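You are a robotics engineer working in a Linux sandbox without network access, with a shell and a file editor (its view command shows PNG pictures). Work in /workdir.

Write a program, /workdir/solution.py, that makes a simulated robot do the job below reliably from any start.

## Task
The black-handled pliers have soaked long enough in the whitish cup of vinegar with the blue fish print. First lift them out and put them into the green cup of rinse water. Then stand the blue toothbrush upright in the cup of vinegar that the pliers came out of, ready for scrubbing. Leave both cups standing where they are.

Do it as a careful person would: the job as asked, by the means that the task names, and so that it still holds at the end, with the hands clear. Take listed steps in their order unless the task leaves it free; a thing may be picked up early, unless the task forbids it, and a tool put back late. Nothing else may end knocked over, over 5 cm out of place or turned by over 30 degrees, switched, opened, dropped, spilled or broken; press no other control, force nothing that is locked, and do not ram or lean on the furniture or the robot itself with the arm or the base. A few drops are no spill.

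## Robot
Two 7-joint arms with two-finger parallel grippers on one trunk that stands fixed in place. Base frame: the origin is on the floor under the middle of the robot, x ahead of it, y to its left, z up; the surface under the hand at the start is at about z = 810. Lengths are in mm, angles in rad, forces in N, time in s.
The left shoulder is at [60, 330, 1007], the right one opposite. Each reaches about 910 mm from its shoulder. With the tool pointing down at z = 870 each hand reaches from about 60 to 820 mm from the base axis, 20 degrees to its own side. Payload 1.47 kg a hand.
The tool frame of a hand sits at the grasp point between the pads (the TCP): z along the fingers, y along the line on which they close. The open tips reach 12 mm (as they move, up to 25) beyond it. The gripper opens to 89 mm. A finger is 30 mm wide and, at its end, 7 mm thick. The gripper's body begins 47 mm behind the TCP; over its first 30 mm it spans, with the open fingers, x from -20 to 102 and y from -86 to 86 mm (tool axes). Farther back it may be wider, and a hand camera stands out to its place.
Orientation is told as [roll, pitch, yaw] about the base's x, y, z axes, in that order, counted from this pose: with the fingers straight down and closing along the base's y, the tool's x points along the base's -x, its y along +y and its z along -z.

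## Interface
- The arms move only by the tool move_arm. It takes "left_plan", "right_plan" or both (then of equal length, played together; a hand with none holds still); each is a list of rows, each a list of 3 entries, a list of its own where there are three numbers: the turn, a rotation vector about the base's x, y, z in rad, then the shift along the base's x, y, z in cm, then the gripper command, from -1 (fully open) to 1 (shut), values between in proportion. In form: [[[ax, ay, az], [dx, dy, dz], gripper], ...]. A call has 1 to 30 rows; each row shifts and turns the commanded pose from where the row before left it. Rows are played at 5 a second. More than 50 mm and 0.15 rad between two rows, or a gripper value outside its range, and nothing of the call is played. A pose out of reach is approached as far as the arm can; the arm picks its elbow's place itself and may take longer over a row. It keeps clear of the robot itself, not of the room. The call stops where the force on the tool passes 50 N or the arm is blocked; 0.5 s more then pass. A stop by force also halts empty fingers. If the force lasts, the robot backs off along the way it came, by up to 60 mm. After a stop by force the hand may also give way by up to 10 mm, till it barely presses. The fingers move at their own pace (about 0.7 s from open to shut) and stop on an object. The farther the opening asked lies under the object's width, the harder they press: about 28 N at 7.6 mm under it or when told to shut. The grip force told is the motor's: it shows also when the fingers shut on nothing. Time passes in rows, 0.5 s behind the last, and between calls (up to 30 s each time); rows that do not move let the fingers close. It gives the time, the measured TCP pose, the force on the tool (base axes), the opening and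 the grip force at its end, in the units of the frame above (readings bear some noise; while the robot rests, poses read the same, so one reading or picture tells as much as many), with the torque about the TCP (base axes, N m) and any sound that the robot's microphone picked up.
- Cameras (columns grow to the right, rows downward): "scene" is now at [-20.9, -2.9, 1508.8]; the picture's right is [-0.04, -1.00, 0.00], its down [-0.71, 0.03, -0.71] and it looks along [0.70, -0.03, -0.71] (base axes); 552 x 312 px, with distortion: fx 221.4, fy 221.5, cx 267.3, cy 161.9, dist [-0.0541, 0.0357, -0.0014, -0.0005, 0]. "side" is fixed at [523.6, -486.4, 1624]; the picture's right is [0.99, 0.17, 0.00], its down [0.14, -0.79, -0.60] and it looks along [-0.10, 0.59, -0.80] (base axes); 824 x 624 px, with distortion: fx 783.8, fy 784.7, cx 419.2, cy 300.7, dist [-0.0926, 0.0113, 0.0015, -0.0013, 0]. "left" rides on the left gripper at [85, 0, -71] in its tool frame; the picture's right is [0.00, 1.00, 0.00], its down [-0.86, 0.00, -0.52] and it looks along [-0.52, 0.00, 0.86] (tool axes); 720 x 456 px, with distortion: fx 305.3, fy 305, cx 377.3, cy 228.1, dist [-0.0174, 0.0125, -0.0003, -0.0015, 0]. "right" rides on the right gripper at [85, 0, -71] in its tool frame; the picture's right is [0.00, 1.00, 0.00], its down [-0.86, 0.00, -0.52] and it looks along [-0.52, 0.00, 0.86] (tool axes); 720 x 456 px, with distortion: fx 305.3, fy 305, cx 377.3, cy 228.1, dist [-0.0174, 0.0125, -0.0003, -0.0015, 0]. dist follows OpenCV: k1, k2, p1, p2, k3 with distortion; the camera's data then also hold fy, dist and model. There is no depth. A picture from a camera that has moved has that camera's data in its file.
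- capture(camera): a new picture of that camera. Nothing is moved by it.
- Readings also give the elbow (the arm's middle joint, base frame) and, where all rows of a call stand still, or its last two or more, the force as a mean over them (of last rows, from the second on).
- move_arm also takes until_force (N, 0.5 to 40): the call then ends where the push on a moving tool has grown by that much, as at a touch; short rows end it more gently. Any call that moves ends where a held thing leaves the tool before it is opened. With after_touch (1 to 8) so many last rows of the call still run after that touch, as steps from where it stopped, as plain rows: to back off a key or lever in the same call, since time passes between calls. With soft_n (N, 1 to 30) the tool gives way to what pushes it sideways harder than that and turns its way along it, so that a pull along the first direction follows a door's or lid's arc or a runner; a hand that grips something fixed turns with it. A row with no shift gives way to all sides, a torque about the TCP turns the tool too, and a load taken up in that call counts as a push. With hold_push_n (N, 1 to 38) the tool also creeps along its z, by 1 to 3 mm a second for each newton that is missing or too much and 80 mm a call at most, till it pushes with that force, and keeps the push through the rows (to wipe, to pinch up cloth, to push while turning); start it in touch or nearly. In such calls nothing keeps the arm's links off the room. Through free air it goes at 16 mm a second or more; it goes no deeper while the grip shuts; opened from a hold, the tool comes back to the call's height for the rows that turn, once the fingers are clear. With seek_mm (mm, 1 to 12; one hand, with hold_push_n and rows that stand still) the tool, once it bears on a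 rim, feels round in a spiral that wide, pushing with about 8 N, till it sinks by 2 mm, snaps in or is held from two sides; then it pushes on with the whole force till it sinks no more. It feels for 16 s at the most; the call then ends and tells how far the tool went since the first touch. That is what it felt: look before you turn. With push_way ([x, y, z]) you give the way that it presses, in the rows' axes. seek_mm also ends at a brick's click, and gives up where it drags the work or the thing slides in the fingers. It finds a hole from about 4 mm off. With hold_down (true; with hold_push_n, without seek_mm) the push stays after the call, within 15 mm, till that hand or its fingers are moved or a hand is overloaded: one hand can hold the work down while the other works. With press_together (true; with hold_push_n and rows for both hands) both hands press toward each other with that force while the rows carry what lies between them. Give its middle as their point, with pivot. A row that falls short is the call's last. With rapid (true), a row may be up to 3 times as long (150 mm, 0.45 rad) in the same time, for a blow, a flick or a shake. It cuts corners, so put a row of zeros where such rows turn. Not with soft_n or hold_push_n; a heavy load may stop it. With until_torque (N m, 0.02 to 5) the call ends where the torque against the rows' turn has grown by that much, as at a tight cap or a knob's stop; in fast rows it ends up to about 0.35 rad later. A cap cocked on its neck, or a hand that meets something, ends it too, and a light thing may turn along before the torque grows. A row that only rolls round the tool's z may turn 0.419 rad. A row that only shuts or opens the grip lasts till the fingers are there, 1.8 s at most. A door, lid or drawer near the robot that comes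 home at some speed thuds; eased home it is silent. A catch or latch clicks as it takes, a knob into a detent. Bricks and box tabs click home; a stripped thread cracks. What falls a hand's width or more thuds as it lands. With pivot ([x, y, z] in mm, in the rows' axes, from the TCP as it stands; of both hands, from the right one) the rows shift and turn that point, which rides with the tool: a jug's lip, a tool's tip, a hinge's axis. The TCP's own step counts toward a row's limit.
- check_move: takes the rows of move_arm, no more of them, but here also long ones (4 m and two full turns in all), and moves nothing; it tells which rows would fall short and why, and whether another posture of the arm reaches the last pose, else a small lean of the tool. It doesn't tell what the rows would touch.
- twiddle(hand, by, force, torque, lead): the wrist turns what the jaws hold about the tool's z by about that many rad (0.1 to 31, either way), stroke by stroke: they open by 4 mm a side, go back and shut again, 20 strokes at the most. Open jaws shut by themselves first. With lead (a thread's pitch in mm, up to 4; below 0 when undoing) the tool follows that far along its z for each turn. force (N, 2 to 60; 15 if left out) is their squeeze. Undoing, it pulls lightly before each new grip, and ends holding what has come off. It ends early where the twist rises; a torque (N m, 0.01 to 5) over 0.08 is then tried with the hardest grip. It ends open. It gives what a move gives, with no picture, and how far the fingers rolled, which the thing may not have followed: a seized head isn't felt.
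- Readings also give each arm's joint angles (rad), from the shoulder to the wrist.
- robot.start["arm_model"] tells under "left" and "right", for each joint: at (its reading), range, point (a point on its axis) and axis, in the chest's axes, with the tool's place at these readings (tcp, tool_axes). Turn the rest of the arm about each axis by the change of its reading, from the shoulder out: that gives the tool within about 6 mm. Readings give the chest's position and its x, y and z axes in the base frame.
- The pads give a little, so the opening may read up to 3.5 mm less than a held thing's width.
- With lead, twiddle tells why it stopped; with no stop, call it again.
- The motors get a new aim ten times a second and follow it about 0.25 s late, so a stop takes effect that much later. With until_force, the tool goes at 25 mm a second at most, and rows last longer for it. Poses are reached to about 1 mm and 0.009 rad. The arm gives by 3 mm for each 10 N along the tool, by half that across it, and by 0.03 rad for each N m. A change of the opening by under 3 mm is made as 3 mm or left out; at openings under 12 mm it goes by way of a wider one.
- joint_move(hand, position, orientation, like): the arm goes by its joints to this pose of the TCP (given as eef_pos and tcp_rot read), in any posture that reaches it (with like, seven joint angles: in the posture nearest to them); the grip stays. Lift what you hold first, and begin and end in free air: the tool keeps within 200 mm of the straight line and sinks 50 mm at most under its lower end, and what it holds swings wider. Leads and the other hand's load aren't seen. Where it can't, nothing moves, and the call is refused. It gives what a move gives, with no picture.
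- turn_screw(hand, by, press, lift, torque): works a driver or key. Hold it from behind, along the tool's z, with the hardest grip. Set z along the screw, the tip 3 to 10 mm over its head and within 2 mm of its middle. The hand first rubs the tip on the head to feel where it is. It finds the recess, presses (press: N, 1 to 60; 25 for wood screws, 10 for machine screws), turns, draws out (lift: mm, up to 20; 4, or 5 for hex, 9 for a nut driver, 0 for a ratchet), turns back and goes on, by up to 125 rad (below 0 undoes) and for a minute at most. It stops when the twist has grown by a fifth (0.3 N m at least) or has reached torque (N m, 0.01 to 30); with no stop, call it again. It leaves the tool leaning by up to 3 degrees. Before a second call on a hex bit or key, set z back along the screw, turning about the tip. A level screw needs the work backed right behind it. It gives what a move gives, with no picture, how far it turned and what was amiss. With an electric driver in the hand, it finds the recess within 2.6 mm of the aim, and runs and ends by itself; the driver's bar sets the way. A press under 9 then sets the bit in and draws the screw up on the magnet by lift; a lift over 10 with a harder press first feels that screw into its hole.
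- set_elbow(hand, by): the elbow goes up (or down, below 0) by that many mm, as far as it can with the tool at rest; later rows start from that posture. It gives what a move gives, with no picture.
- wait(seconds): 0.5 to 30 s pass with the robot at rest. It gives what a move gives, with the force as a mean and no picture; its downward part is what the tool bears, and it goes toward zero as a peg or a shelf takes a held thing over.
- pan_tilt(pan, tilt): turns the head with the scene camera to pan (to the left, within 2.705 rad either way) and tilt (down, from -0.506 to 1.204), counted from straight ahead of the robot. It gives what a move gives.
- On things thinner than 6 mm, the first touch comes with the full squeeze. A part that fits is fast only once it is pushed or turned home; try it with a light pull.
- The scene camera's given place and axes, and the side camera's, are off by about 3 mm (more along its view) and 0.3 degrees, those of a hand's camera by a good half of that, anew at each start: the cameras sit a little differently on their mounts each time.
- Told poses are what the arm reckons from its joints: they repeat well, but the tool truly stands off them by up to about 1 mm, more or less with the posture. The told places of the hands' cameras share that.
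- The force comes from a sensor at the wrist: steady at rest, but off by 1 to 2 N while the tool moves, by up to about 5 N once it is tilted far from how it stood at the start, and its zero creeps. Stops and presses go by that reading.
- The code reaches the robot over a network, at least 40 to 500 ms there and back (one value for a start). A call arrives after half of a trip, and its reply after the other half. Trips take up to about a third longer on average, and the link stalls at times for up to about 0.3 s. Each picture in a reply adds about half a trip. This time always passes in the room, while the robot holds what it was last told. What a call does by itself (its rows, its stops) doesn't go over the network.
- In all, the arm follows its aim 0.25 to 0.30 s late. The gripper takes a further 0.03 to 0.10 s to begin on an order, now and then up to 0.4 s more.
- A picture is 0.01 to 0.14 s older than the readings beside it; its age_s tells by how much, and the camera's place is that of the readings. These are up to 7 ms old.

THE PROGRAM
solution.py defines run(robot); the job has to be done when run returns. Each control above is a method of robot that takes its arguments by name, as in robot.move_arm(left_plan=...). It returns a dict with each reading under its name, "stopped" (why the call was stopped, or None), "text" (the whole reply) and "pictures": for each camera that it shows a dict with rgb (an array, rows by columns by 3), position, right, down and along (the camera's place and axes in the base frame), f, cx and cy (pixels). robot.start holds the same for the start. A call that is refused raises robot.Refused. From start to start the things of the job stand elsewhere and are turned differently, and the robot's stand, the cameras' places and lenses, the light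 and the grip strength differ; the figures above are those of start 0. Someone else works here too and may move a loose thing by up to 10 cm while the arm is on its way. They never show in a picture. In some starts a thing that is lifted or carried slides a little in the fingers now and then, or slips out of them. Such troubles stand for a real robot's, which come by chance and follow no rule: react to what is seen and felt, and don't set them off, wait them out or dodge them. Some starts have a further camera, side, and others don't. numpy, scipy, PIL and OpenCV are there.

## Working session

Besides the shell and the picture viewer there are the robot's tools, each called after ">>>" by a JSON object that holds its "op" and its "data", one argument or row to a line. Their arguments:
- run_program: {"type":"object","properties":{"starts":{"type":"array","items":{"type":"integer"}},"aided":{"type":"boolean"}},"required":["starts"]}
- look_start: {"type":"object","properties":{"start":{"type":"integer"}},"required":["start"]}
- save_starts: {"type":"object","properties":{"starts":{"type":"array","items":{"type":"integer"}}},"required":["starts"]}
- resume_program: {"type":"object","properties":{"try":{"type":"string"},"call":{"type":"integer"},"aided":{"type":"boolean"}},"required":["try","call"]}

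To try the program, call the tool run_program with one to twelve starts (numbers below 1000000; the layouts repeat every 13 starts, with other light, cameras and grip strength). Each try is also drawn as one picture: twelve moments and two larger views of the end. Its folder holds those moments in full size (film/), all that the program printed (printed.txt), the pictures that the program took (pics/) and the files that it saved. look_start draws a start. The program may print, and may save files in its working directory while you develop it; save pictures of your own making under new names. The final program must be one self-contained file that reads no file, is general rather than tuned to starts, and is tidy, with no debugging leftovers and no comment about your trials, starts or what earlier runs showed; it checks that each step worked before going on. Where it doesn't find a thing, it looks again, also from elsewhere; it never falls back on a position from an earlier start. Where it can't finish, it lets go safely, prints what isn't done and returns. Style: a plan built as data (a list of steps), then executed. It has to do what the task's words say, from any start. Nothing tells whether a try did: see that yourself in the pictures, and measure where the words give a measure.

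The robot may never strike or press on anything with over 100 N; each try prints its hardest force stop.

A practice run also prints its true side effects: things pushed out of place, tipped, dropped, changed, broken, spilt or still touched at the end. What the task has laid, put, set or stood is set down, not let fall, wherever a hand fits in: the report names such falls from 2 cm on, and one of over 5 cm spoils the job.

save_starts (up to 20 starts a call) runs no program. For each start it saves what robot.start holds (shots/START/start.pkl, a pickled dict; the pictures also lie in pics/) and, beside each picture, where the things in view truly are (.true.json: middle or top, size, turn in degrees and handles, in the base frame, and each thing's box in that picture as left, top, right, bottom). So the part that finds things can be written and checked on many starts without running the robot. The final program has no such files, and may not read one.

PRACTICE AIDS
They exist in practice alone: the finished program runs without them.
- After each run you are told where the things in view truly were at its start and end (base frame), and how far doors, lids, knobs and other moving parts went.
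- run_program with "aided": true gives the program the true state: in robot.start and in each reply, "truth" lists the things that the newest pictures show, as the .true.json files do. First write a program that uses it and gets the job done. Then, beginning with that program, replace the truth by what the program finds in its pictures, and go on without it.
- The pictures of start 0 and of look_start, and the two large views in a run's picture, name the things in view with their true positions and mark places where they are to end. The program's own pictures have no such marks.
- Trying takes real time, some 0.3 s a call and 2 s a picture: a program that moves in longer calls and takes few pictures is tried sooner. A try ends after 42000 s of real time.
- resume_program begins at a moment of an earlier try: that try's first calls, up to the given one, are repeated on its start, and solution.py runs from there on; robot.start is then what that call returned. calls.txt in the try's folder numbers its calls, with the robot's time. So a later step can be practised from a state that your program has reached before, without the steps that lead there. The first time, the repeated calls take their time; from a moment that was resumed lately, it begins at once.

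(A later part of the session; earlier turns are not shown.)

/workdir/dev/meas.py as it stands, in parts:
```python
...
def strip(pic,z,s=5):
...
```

View /workdir/start0/pics/000_side.png

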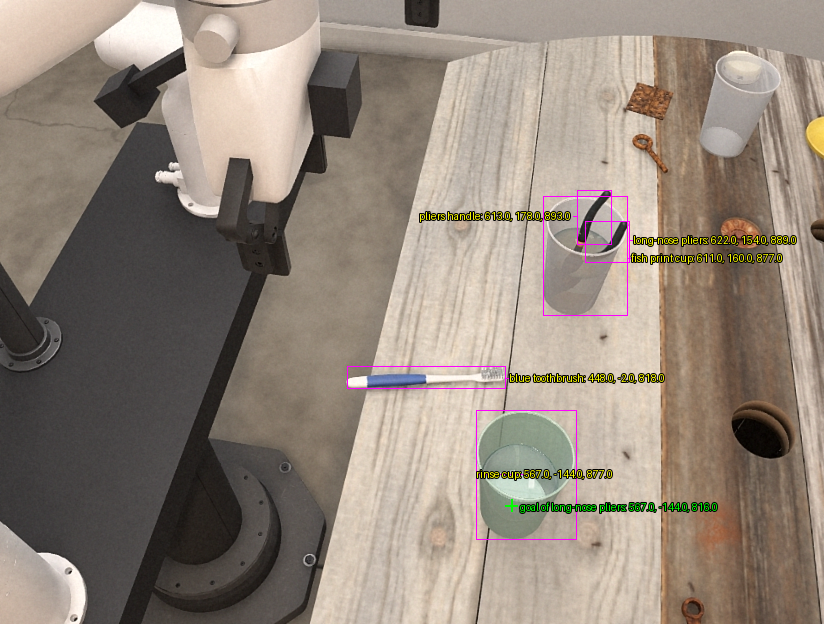

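>>> {"op": "run_program", "data": {
  "starts": [52,53,54,55,56,57,58,59,60,61,62,63],
  "aided": true
}}

```text
start 52: the program ran to its end; ended at 192 s after 120 calls; force stops 0; side effects: none; picture: runs/024_start52/film.png
truly, at the start (base frame, mm): long-nose pliers middle [622.0, 154.0, 889.0], turned -155.0 degrees; rinse cup middle [567.0, -144.0, 877.0], turned 76.0 degrees; blue toothbrush middle [448.0, -2.0, 818.0], turned 13.0 degrees; soak cup top [611.0, 160.0, 814.0], turned -90.0 degrees; pliers handle middle [613.0, 178.0, 893.0], turned to -0.0 degrees (shut 0.0, open 42.0); fish print cup middle [611.0, 160.0, 877.0], turned -90.0 degrees
truly, at the end (base frame, mm): long-nose pliers middle [573.0, -163.0, 893.0], turned 154.0 degrees; rinse cup middle [567.0, -144.0, 877.0], turned 76.0 degrees; blue toothbrush middle [640.0, 162.0, 907.0], turned 4.0 degrees
truly, parts that move: pliers handle turns from 0 (shut) to 42 (open) degrees: -0 at the start, -0 to 0.2 on the way, 0.2 at the end
grasp the toothbrush: the place of the toothbrush has changed
reach over the toothbrush: no grasp of the toothbrush is in reach
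The pliers are in the rinse cup and the toothbrush stands in the vinegar cup.

start 53: the program ran to its end; ended at 200 s after 92 calls; force stops 0; side effects: none; picture: runs/024_start53/film.png
truly, at the start (base frame, mm): long-nose pliers middle [741.0, 72.0, 889.0], turned -155.0 degrees; rinse cup middle [492.0, -301.0, 877.0], turned 39.0 degrees; blue toothbrush middle [634.0, 214.0, 818.0], turned -105.0 degrees; soak cup top [730.0, 78.0, 814.0], turned -90.0 degrees
truly, at the end (base frame, mm): long-nose pliers middle [505.0, -318.0, 893.0], turned 175.0 degrees; rinse cup middle [492.0, -301.0, 877.0], turned 40.0 degrees; blue toothbrush middle [758.0, 84.0, 907.0], turned 11.0 degrees; soak cup top [730.0, 78.0, 814.0], turned -90.0 degrees; pliers handle middle [515.0, -294.0, 897.0], turned to 0.3 degrees (shut 0.0, open 42.0)
truly, parts that move: pliers handle turns from 0 (shut) to 42 (open) degrees: -0 at the start, -0 to 0.3 on the way, 0.3 at the end
The pliers are in the rinse cup and the toothbrush stands in the vinegar cup.

start 54: the program ran to its end; ended at 144 s after 86 calls; force stops 0; side effects: none; picture: runs/024_start54/film.png
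truly, at the start (base frame, mm): long-nose pliers middle [641.0, 191.0, 889.0], turned -155.0 degrees; rinse cup middle [464.0, 18.0, 877.0], turned 54.0 degrees; blue toothbrush middle [389.0, 166.0, 818.0], turned -143.0 degrees; soak cup top [630.0, 197.0, 814.0], turned -90.0 degrees; pliers handle middle [632.0, 215.0, 893.0], turned to -0.0 degrees (shut 0.0, open 42.0); fish print cup middle [630.0, 197.0, 877.0], turned -90.0 degrees
truly, at the end (base frame, mm): long-nose pliers middle [484.0, 11.0, 893.0], turned -149.0 degrees; rinse cup middle [464.0, 18.0, 877.0], turned 54.0 degrees; blue toothbrush middle [657.0, 198.0, 907.0], turned 3.0 degrees; soak cup top [630.0, 197.0, 814.0], turned -90.0 degrees
truly, parts that move: pliers handle turns from 0 (shut) to 42 (open) degrees: -0 at the start, -0 to 0.3 on the way, 0.3 at the end
grasp the toothbrush: the place of the toothbrush has changed
The pliers are in the rinse cup and the toothbrush stands in the vinegar cup.

start 55: the program ran to its end; ended at 131 s after 81 calls; force stops 0; side effects: none; picture: runs/024_start55/film.png
truly, at the start (base frame, mm): long-nose pliers middle [691.0, 158.0, 889.0], turned -155.0 degrees; rinse cup middle [636.0, -36.0, 877.0], turned 148.0 degrees; blue toothbrush middle [513.0, 250.0, 818.0], turned 7.0 degrees; soak cup top [680.0, 164.0, 814.0], turned -90.0 degrees
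truly, at the end (base frame, mm): long-nose pliers middle [651.0, -49.0, 893.0], turned -175.0 degrees; rinse cup middle [636.0, -36.0, 877.0], turned 148.0 degrees; blue toothbrush middle [707.0, 163.0, 907.0], turned -2.0 degrees
truly, parts that move: pliers handle turns from 0 (shut) to 42 (open) degrees: -0 at the start, -0 to 0.4 on the way, 0.1 at the end
The pliers are in the rinse cup and the toothbrush stands in the vinegar cup.

start 56: the program ran to its end; ended at 153 s after 84 calls; force stops 0; side effects: none; picture: runs/024_start56/film.png
truly, at the start (base frame, mm): long-nose pliers middle [691.0, 110.0, 889.0], turned -155.0 degrees; rinse cup middle [504.0, 102.0, 877.0], turned -46.0 degrees; blue toothbrush middle [432.0, -109.0, 818.0], turned 110.0 degrees; soak cup top [680.0, 116.0, 814.0], turned -90.0 degrees
truly, at the end (base frame, mm): long-nose pliers middle [523.0, 100.0, 893.0], turned -137.0 degrees; rinse cup middle [503.0, 102.0, 877.0], turned -47.0 degrees; blue toothbrush middle [706.0, 130.0, 908.0], turned 23.0 degrees
truly, parts that move: pliers handle turns from 0 (shut) to 42 (open) degrees: -0 at the start, -0 to 0.3 on the way, 0.3 at the end
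The pliers are in the rinse cup and the toothbrush stands in the vinegar cup.

start 57: the program ran to its end; ended at 134 s after 81 calls; force stops 0; side effects: none; picture: runs/024_start57/film.png
truly, at the start (base frame, mm): long-nose pliers middle [715.0, 154.0, 889.0], turned -155.0 degrees; rinse cup middle [782.0, 27.0, 877.0], turned -136.0 degrees; blue toothbrush middle [536.0, 261.0, 818.0], turned -10.0 degrees; soak cup top [704.0, 160.0, 814.0], turned -90.0 degrees
truly, at the end (base frame, mm): long-nose pliers middle [796.0, 11.0, 893.0], turned -178.0 degrees; rinse cup middle [782.0, 27.0, 877.0], turned -136.0 degrees; blue toothbrush middle [732.0, 160.0, 907.0], turned 11.0 degrees
truly, parts that move: pliers handle turns from 0 (shut) to 42 (open) degrees: -0 at the start, -0 to 0.3 on the way, 0.3 at the end
The pliers are in the rinse cup and the toothbrush stands in the vinegar cup.

start 58: the program ran to its end; ended at 137 s after 79 calls; force stops 0; side effects: none; picture: runs/024_start58/film.png
truly, at the start (base frame, mm): long-nose pliers middle [691.0, 73.0, 889.0], turned -155.0 degrees; rinse cup middle [619.0, -99.0, 877.0], turned -88.0 degrees; blue toothbrush middle [598.0, 238.0, 818.0], turned -107.0 degrees; pliers handle middle [682.0, 97.0, 893.0], turned to -0.0 degrees (shut 0.0, open 42.0); fish print cup middle [680.0, 79.0, 877.0], turned -90.0 degrees
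truly, at the end (base frame, mm): long-nose pliers middle [630.0, -116.0, 893.0], turned 169.0 degrees; rinse cup middle [619.0, -99.0, 877.0], turned -88.0 degrees; blue toothbrush middle [709.0, 85.0, 907.0], turned 9.0 degrees
truly, parts that move: pliers handle turns from 0 (shut) to 42 (open) degrees: -0 at the start, -0 to 0.2 on the way, 0.2 at the end
The pliers are in the rinse cup and the toothbrush stands in the vinegar cup.

start 59: the program ran to its end; ended at 157 s after 82 calls; force stops 0; side effects: none; picture: runs/024_start59/film.png
truly, at the start (base frame, mm): long-nose pliers middle [612.0, 54.0, 889.0], turned -155.0 degrees; rinse cup middle [446.0, -38.0, 877.0], turned 35.0 degrees; blue toothbrush middle [473.0, 270.0, 818.0], turned 34.0 degrees; pliers handle middle [603.0, 78.0, 893.0], turned to -0.0 degrees (shut 0.0, open 42.0); fish print cup middle [601.0, 60.0, 877.0], turned -90.0 degrees
truly, at the end (base frame, mm): long-nose pliers middle [453.0, -57.0, 893.0], turned 152.0 degrees; rinse cup middle [446.0, -38.0, 877.0], turned 35.0 degrees; blue toothbrush middle [628.0, 56.0, 907.0], turned -16.0 degrees
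truly, parts that move: pliers handle turns from 0 (shut) to 42 (open) degrees: -0 at the start, -0 to 0.4 on the way, 0.4 at the end; dial turns from 0 (shut) to 355 (open) degrees: 0 at the start, 0 to 0 on the way, 0 at the end
The pliers are in the rinse cup and the toothbrush stands in the vinegar cup.

start 60: the program ran to its end; ended at 169 s after 113 calls; force stops 0; side effects: none; picture: runs/024_start60/film.png
truly, at the start (base frame, mm): long-nose pliers middle [737.0, 54.0, 889.0], turned -155.0 degrees; rinse cup middle [458.0, -20.0, 877.0], turned -56.0 degrees; blue toothbrush middle [471.0, 135.0, 818.0], turned 23.0 degrees; soak cup top [726.0, 60.0, 814.0], turned -90.0 degrees
truly, at the end (base frame, mm): long-nose pliers middle [472.0, -31.0, 891.0], turned 141.0 degrees; rinse cup middle [458.0, -20.0, 877.0], turned -56.0 degrees; blue toothbrush middle [755.0, 54.0, 907.0], turned -3.0 degrees; soak cup top [726.0, 60.0, 814.0], turned -90.0 degrees
truly, parts that move: pliers handle turns from 0 (shut) to 42 (open) degrees: -0 at the start, -0 to 0.2 on the way, 0.1 at the end
carry the toothbrush over the vinegar cup: the left arm was stopped: stopped in row 1 (left hand): the held thing left the tool; the commanded pose is now the measured one
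The pliers are in the rinse cup and the toothbrush stands in the vinegar cup.

start 61: the program ran to its end; ended at 178 s after 95 calls; force stops 0; side effects: none; picture: runs/024_start61/film.png
truly, at the start (base frame, mm): long-nose pliers middle [759.0, 104.0, 889.0], turned -155.0 degrees; rinse cup middle [674.0, -112.0, 877.0], turned -38.0 degrees; blue toothbrush middle [599.0, 236.0, 818.0], turned 20.0 degrees; soak cup top [748.0, 110.0, 814.0], turned -90.0 degrees
truly, at the end (base frame, mm): long-nose pliers middle [684.0, -129.0, 893.0], turned 165.0 degrees; rinse cup middle [674.0, -112.0, 877.0], turned -38.0 degrees; blue toothbrush middle [777.0, 107.0, 907.0], turned -1.0 degrees; soak cup top [748.0, 110.0, 814.0], turned -90.0 degrees
truly, parts that move: pliers handle turns from 0 (shut) to 42 (open) degrees: -0 at the start, -0 to 0.2 on the way, 0.2 at the end
grasp the toothbrush: the place of the toothbrush has changed
The pliers are in the rinse cup and the toothbrush stands in the vinegar cup.

start 62: the program ran to its end; ended at 196 s after 99 calls; force stops 0; side effects: none; picture: runs/024_start62/film.png
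truly, at the start (base frame, mm): long-nose pliers middle [709.0, 154.0, 889.0], turned -155.0 degrees; rinse cup middle [498.0, 37.0, 877.0], turned -95.0 degrees; blue toothbrush middle [372.0, 65.0, 818.0], turned -82.0 degrees; soak cup top [698.0, 160.0, 814.0], turned -90.0 degrees
truly, at the end (base frame, mm): long-nose pliers middle [518.0, 32.0, 893.0], turned -142.0 degrees; rinse cup middle [498.0, 37.0, 877.0], turned -95.0 degrees; blue toothbrush middle [728.0, 160.0, 907.0], turned 13.0 degrees; soak cup top [698.0, 160.0, 814.0], turned -90.0 degrees
truly, parts that move: pliers handle turns from 0 (shut) to 42 (open) degrees: -0 at the start, -0 to 0.3 on the way, 0.3 at the end
grasp the toothbrush: the place of the toothbrush has changed
grasp the toothbrush: the toothbrush did not show under the hand
The pliers are in the rinse cup and the toothbrush stands in the vinegar cup.

start 63: the program ran to its end; ended at 175 s after 88 calls; force stops 0; side effects: none; picture: runs/024_start63/film.png
truly, at the start (base frame, mm): long-nose pliers middle [659.0, 154.0, 889.0], turned -155.0 degrees; rinse cup middle [518.0, -86.0, 877.0], turned 87.0 degrees; blue toothbrush middle [477.0, 289.0, 818.0], turned 52.0 degrees; soak cup top [648.0, 160.0, 814.0], turned -90.0 degrees; pliers handle middle [650.0, 178.0, 893.0], turned to -0.0 degrees (shut 0.0, open 42.0); fish print cup middle [648.0, 160.0, 877.0], turned -90.0 degrees
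truly, at the end (base frame, mm): long-nose pliers middle [537.0, -93.0, 893.0], turned -153.0 degrees; rinse cup middle [518.0, -86.0, 877.0], turned 87.0 degrees; blue toothbrush middle [677.0, 161.0, 907.0], turned -1.0 degrees; soak cup top [648.0, 161.0, 814.0], turned -90.0 degrees
truly, parts that move: pliers handle turns from 0 (shut) to 42 (open) degrees: -0 at the start, -0 to 0.3 on the way, 0.3 at the end; dial turns from 0 (shut) to 355 (open) degrees: 0 at the start, 0 to 0 on the way, 0 at the end
grasp the toothbrush: the place of the toothbrush has changed
The pliers are in the rinse cup and the toothbrush stands in the vinegar cup.
```

```bash
cd /workdir/dev; cat > elbow.py <<'E'
import re,glob,sys,numpy as np
from scipy.spatial.transform import Rotation as R
for f in sorted(glob.glob(f'/workdir/runs/{sys.argv[1]}_*/log.txt')):
    cups={}; worst=(1e9,); low=(1e9,); step=''
    for l in open(f):
        if l.startswith('=='): step=l.strip()
        for n,c in re.findall(r'(rins|fish)\[([-\d,]+)\]',l): cups[n]=np.array(eval(c),float)[:2]
        m=re.search(r'^\s+(\d+) t\S+ (\w) rows \d+ (\[.*?\]) F.*E(\[.*?\]) R(\[.*?\])',l)
        if not m: continue
        p,e,r=(np.array(eval(m.group(i))) for i in (3,4,5))
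        z=(R.from_euler('xyz',r).as_matrix()@np.diag([-1,1,-1.]))[:,2]
        w=p-247*z
        seg=e+np.linspace(0,1,20)[:,None]*(w-e)
        for c in cups.values():
            g=np.hypot(np.maximum(np.linalg.norm(seg[:,:2]-c,axis=1)-45,0),np.maximum(seg[:,2]-980,0)).min()
            if g<worst[0]: worst=(round(g),m.group(1),step,e.round().tolist(),w.round().tolist())
        if e[2]<low[0]: low=(e[2],m.group(1),step,e.round().tolist())
    print(f.split('/')[-2],worst,low)
E
python3 elbow.py 024
```

```text
024_start52 (127, '82', '== take toothbrush', [312.0, 313.0, 1165.0], [607.0, 19.0, 1077.0]) (np.float64(1165.0), '81', '== take toothbrush', [312.0, 313.0, 1165.0])
024_start53 (127, '51', '== take toothbrush', [214.0, 183.0, 1215.0], [603.0, 96.0, 1076.0]) (np.float64(1088.9), '23', '== watch rinse', [-99.0, -568.0, 1089.0])
024_start54 (174, '55', '== take toothbrush', [149.0, 221.0, 1269.0], [279.0, -93.0, 1013.0]) (np.float64(1041.9), '34', '== find toothbrush', [-89.0, 585.0, 1042.0])
024_start55 (117, '45', '== take toothbrush', [272.0, 474.0, 1159.0], [634.0, 264.0, 1077.0]) (np.float64(1148.1), '81', '== clear_hands', [-101.0, 537.0, 1148.0])
024_start56 (79, '69', '== watch vinegar', [262.0, -237.0, 1205.0], [474.0, 41.0, 1056.0]) (np.float64(1033.1), '59', '== watch vinegar', [32.0, 625.0, 1033.0])
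024_start57 (107, '44', '== take toothbrush', [304.0, 474.0, 1097.0], [657.0, 240.0, 1076.0]) (np.float64(1096.8), '45', '== take toothbrush', [302.0, 478.0, 1097.0])
024_start58 (126, '46', '== take toothbrush', [219.0, 285.0, 1255.0], [562.0, 119.0, 1077.0]) (np.float64(1215.9), '12', '== take pliers', [234.0, 209.0, 1216.0])
024_start59 (135, '67', '== watch vinegar', [136.0, 250.0, 1283.0], [391.0, 105.0, 1062.0]) (np.float64(1167.0), '82', '== clear_hands', [-122.0, 503.0, 1167.0])
024_start60 (103, '98', '== watch vinegar', [277.0, 369.0, 1207.0], [505.0, 85.0, 1056.0]) (np.float64(1094.1), '45', '== take toothbrush', [293.0, 494.0, 1094.0])
024_start61 (176, '43', '== take toothbrush', [293.0, 267.0, 1180.0], [712.0, 280.0, 1099.0]) (np.float64(1137.9), '58', '== take toothbrush', [269.0, 496.0, 1138.0])
024_start62 (110, '84', '== watch vinegar', [194.0, 267.0, 1265.0], [481.0, 161.0, 1056.0]) (np.float64(1037.9), '43', '== find toothbrush', [-76.0, 593.0, 1038.0])
024_start63 (191, '74', '== watch vinegar', [143.0, 235.0, 1277.0], [428.0, 163.0, 1055.0]) (np.float64(1158.9), '88', '== clear_hands', [-115.0, 517.0, 1159.0])
```

```bash
cd /workdir/dev; cp part1.py part1_v5.py; cp part2.py part2_v5.py; awk 'length>120{print FILENAME": "FNR": "length}' part1.py part2.py; python3 -m pyflakes sol.py 2>&1 | head; python3 - <<'E'
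import ast,re,collections
src=open('/workdir/dev/sol.py').read()
t=ast.parse(src)
names=[n.name for n in ast.walk(t) if isinstance(n,(ast.FunctionDef,ast.ClassDef))]
names+=[x.id for n in t.body if isinstance(n,ast.Assign) for x in n.targets if isinstance(x,ast.Name)]
names+=[a.asname or a.name for n in t.body if isinstance(n,(ast.Import,ast.ImportFrom)) for a in n.names]
for n in names:
    if len(re.findall(r'\b'+re.escape(n)+r'\b',src))<2: print('unused',n)
print([n for n,c in collections.Counter(names).items() if c>1])
E
sed -n 225,300p part2.py
```

```text
part1.py: 394: 122
part1.py: 458: 121
part2.py: 197: 125
part2.py: 241: 123
part2.py: 242: 122
part2.py: 394: 121
part2.py: 395: 121
part2.py: 537: 125
part2.py: 584: 124
part2.py: 638: 124
python3.13: No module named pyflakes
['way_up', 'carry', '__init__', 'cost']

# ---------------------------------------------------------------- grasps and ways into a cup

Hold = namedtuple("Hold", "point way")          # in the thing's frame; way runs along it, away from the camera
Manner = namedtuple("Manner", "holds table_tilts shifting_holds dangles foot_offset")


def handle_holds(z, slope, end=1):
    """Holds on either handle of the pliers, at this distance from their nose."""
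    y = np.interp(z, HANDLE_Z, HANDLE_Y)
    return [Hold(np.array([0.0, y * side, z]), end * unit(np.array([0.0, slope * side, 1.0]))) for side in (1, -1)]


MANNERS = {
    PLIERS: Manner(holds=handle_holds(150.0, -0.17), table_tilts=(-8, -15, -22), dangles=True, foot_offset=4.0,
                   shifting_holds=[*handle_holds(120.0, 0.1), *handle_holds(120.0, 0.1, -1), Hold(20.0 * UP, -UP)]),
    BRUSH: Manner(holds=[Hold(162.0 * UP, UP)], table_tilts=(-15, -22, -30, -8, -38, -45), dangles=False, foot_offset=14.0,
                  shifting_holds=[Hold(abs(z) * UP, np.sign(z) * UP) for z in (162.0, 130.0, 100.0, 70.0, -50.0, -20.0)]),
}
LEAN = 8 * DEG                                  # at which a thing is let go in a cup, all but touching the rim
HELD_WIDTHS = (2.5, 22.0)
SEEN = 0.55                                     # the least score at which a thing counts as seen
SEEN_LYING = 0.5
WORKING_OPENING = 26.0
Grasp = namedtuple("Grasp", "arm yaw tilt holds side")      # of the holds, the one farthest toward side is meant


def stands(lie):
    return lie.along[2] > 0.7


def hold_on(lie, grasp):
    """The point by which the thing is taken, and its way there, in the room."""
    hold = max(grasp.holds, key=lambda hold: lie.axes @ hold.point @ grasp.side)
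    return Hold(lie.carry(hold.point), lie.axes @ hold.way)


def least_rise(pose, xy, way=UP):
    """How far along this way from the pose the fingers must stay to open and shut clear of the cup."""
    points = pose.carry(np.vstack([finger_points(opening) for opening in (7.0, 16.0, WORKING_OPENING)]))
    rise = 40.0
    while rise > -12.0 and gap_to_cup(points + (rise - 0.5) * way, xy, hollow=True).min() > 2.0:
        rise -= 0.5
    return rise


def grasp_pose(lie, grasp, xy=None):
    """Where the hand takes the thing: just over the rim of the cup at xy, or with the fingertips on the table."""
    point, way = hold_on(lie, grasp)
    if xy is None:
        corner = (PAD_HALF_WIDTH * np.clip(grasp.tilt / (8 * DEG), -1, 1), 0, fingertip(8.0))
        yaw = grasp.yaw + wrap(azimuth(way) - grasp.yaw)
        return pose_with(corner, np.append(point[:2], TABLE + 0.8), yaw, grasp.tilt)
    angles = grasp.yaw, grasp.tilt, -np.arctan2(way @ heading(grasp.yaw + np.pi / 2), way[2])
    slant = way @ Pose(point, *angles).axes[:, 0]
    pose = pose_with((-9.0 * slant, 0, fingertip(8.0)), point, *angles)
    return pose.shifted(least_rise(pose, xy, way) * way)


def descent(pose):
    return [pose.shifted(rise * UP) for rise in (60.0, 30.0, 0.0)]


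def hanging(held, foot, yaw, lean=np.zeros(3)):
    """The pose in which the held thing has its foot at this place and leans this way, by the vector's length."""
    tilt = np.arctan2(-held.along[0], -held.along[2]) - lean @ heading(yaw)
    roll = np.arcsin(held.along[1]) - lean @ heading(yaw + np.pi / 2)
    return pose_with(held.foot, foot, yaw, tilt, roll)


def way_into_cup(shape, held, xy, yaw):
    """The poses over the cup, just within it, with the foot on its floor, and leaning toward the nearest rim."""
    manner, entry = MANNERS[shape], np.append(xy, RIM + 25.0)
    upright = hanging(held, entry, yaw)
    face = upright.holding(held).axes[:, 0]
    ahead = face * np.sign(face @ upright.axes[:, 2] + 1e-9)
```

```bash
cd /workdir/dev; cat > scores.py <<'E'
import re,glob,sys,numpy as np,collections
D=collections.defaultdict(list)
for f in sorted(sum((glob.glob(f'/workdir/runs/{a}_*/log.txt') for a in sys.argv[1:]),[])):
    step=''
    for l in open(f):
        if l.startswith('=='): step=' '.join(l.split()[1:3])
        m=re.search(r'(find_\w+) foot.* s([\d.]+)',l)
        if m: D[step,m.group(1)].append((float(m.group(2)),f.split('/')[-2][4:]))
        if l.startswith('    cups'):
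            for g,s in re.findall(r'([GW])\[.*?\]([\d.]+)',l): D[step,'cup'+g].append((float(s),f.split('/')[-2][4:]))
for k,v in sorted(D.items()):
    v.sort(); print(k,len(v),'median',np.median([a for a,_ in v]),'low',v[:4])
E
python3 scores.py 023 024
```

```text
('check_stands pliers', 'cupG') 48 median 0.775 low [(0.63, 'start60'), (0.69, 'start46'), (0.7, 'start46'), (0.71, 'start59')]
('check_stands pliers', 'cupW') 16 median 0.935 low [(0.87, 'start59'), (0.88, 'start54'), (0.9, 'start46'), (0.91, 'start56')]
('check_stands pliers', 'find_in_cup') 48 median 0.76 low [(0.73, 'start57'), (0.74, 'start44'), (0.74, 'start48'), (0.74, 'start57')]
('check_stands toothbrush', 'cupG') 6 median 0.86 low [(0.8, 'start58'), (0.81, 'start46'), (0.86, 'start44'), (0.86, 'start57')]
('check_stands toothbrush', 'cupW') 24 median 0.95 low [(0.85, 'start58'), (0.9, 'start59'), (0.91, 'start46'), (0.92, 'start41')]
('check_stands toothbrush', 'find_in_cup') 24 median 0.83 low [(0.77, 'start56'), (0.77, 'start59'), (0.79, 'start43'), (0.8, 'start46')]
('find pliers', 'cupG') 8 median 0.945 low [(0.9, 'start46'), (0.91, 'start45'), (0.93, 'start58'), (0.94, 'start59')]
('find pliers', 'cupW') 24 median 0.86 low [(0.81, 'start59'), (0.82, 'start46'), (0.82, 'start50'), (0.83, 'start41')]
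('find pliers', 'find_in_cup') 24 median 0.75 low [(0.71, 'start62'), (0.72, 'start48'), (0.72, 'start61'), (0.73, 'start49')]
('find toothbrush', 'cupG') 20 median 0.795 low [(0.6, 'start60'), (0.63, 'start40'), (0.7, 'start60'), (0.7, 'start60')]
('find toothbrush', 'cupW') 24 median 0.955 low [(0.46, 'start40'), (0.62, 'start51'), (0.92, 'start40'), (0.92, 'start40')]
('find toothbrush', 'find_in_cup') 7 median 0.0 low [(0.0, 'start40'), (0.0, 'start40'), (0.0, 'start51'), (0.0, 'start51')]
('find toothbrush', 'find_lying') 42 median 0.86 low [(0.84, 'start63'), (0.85, 'start48'), (0.85, 'start57'), (0.85, 'start59')]
('lift pliers', 'find_held') 24 median 0.77 low [(0.71, 'start60'), (0.74, 'start61'), (0.75, 'start48'), (0.75, 'start50')]
('lift toothbrush', 'find_held') 25 median 0.86 low [(0.85, 'start44'), (0.85, 'start60'), (0.86, 'start40'), (0.86, 'start41')]
('lower pliers', 'cupG') 46 median 0.87 low [(0.77, 'start60'), (0.81, 'start48'), (0.82, 'start56'), (0.83, 'start63')]
('lower pliers', 'cupW') 18 median 0.95 low [(0.79, 'start59'), (0.85, 'start59'), (0.86, 'start59'), (0.87, 'start41')]
('lower pliers', 'find_held') 50 median 0.765 low [(0.41, 'start59'), (0.58, 'start59'), (0.6, 'start46'), (0.63, 'start46')]
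('lower toothbrush', 'find_held') 24 median 0.87 low [(0.85, 'start61'), (0.86, 'start40'), (0.86, 'start43'), (0.86, 'start45')]
('survey', 'cupG') 24 median 0.865 low [(0.72, 'start44'), (0.73, 'start57'), (0.79, 'start45'), (0.79, 'start48')]
('survey', 'cupW') 31 median 0.71 low [(0.43, 'start46'), (0.44, 'start47'), (0.46, 'start44'), (0.51, 'start60')]
('survey', 'find_in_cup') 24 median 0.62 low [(0.58, 'start47'), (0.58, 'start60'), (0.59, 'start43'), (0.59, 'start53')]
('survey', 'find_lying') 24 median 0.855 low [(0.83, 'start59'), (0.84, 'start43'), (0.84, 'start46'), (0.84, 'start50')]
('take pliers', 'cupG') 8 median 0.915 low [(0.84, 'start54'), (0.89, 'start44'), (0.9, 'start44'), (0.91, 'start44')]
('take pliers', 'cupW') 62 median 0.96 low [(0.87, 'start52'), (0.88, 'start50'), (0.91, 'start43'), (0.91, 'start50')]
('take pliers', 'find_in_cup') 48 median 0.77 low [(0.75, 'start50'), (0.75, 'start52'), (0.75, 'start57'), (0.76, 'start40')]
('take toothbrush', 'find_lying') 107 median 0.86 low [(0.0, 'start50'), (0.23, 'start43'), (0.38, 'start50'), (0.38, 'start62')]
('watch rinse', 'cupG') 12 median 0.79 low [(0.65, 'start40'), (0.72, 'start47'), (0.73, 'start47'), (0.74, 'start40')]
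('watch rinse', 'find_held') 8 median 0.78 low [(0.76, 'start47'), (0.78, 'start40'), (0.78, 'start40'), (0.78, 'start40')]
('watch vinegar', 'cupG') 22 median 0.775 low [(0.48, 'start57'), (0.5, 'start44'), (0.72, 'start56'), (0.73, 'start56')]
('watch vinegar', 'cupW') 63 median 0.82 low [(0.69, 'start40'), (0.69, 'start59'), (0.7, 'start40'), (0.7, 'start40')]
('watch vinegar', 'find_held') 39 median 0.86 low [(0.85, 'start62'), (0.86, 'start40'), (0.86, 'start40'), (0.86, 'start42')]
```

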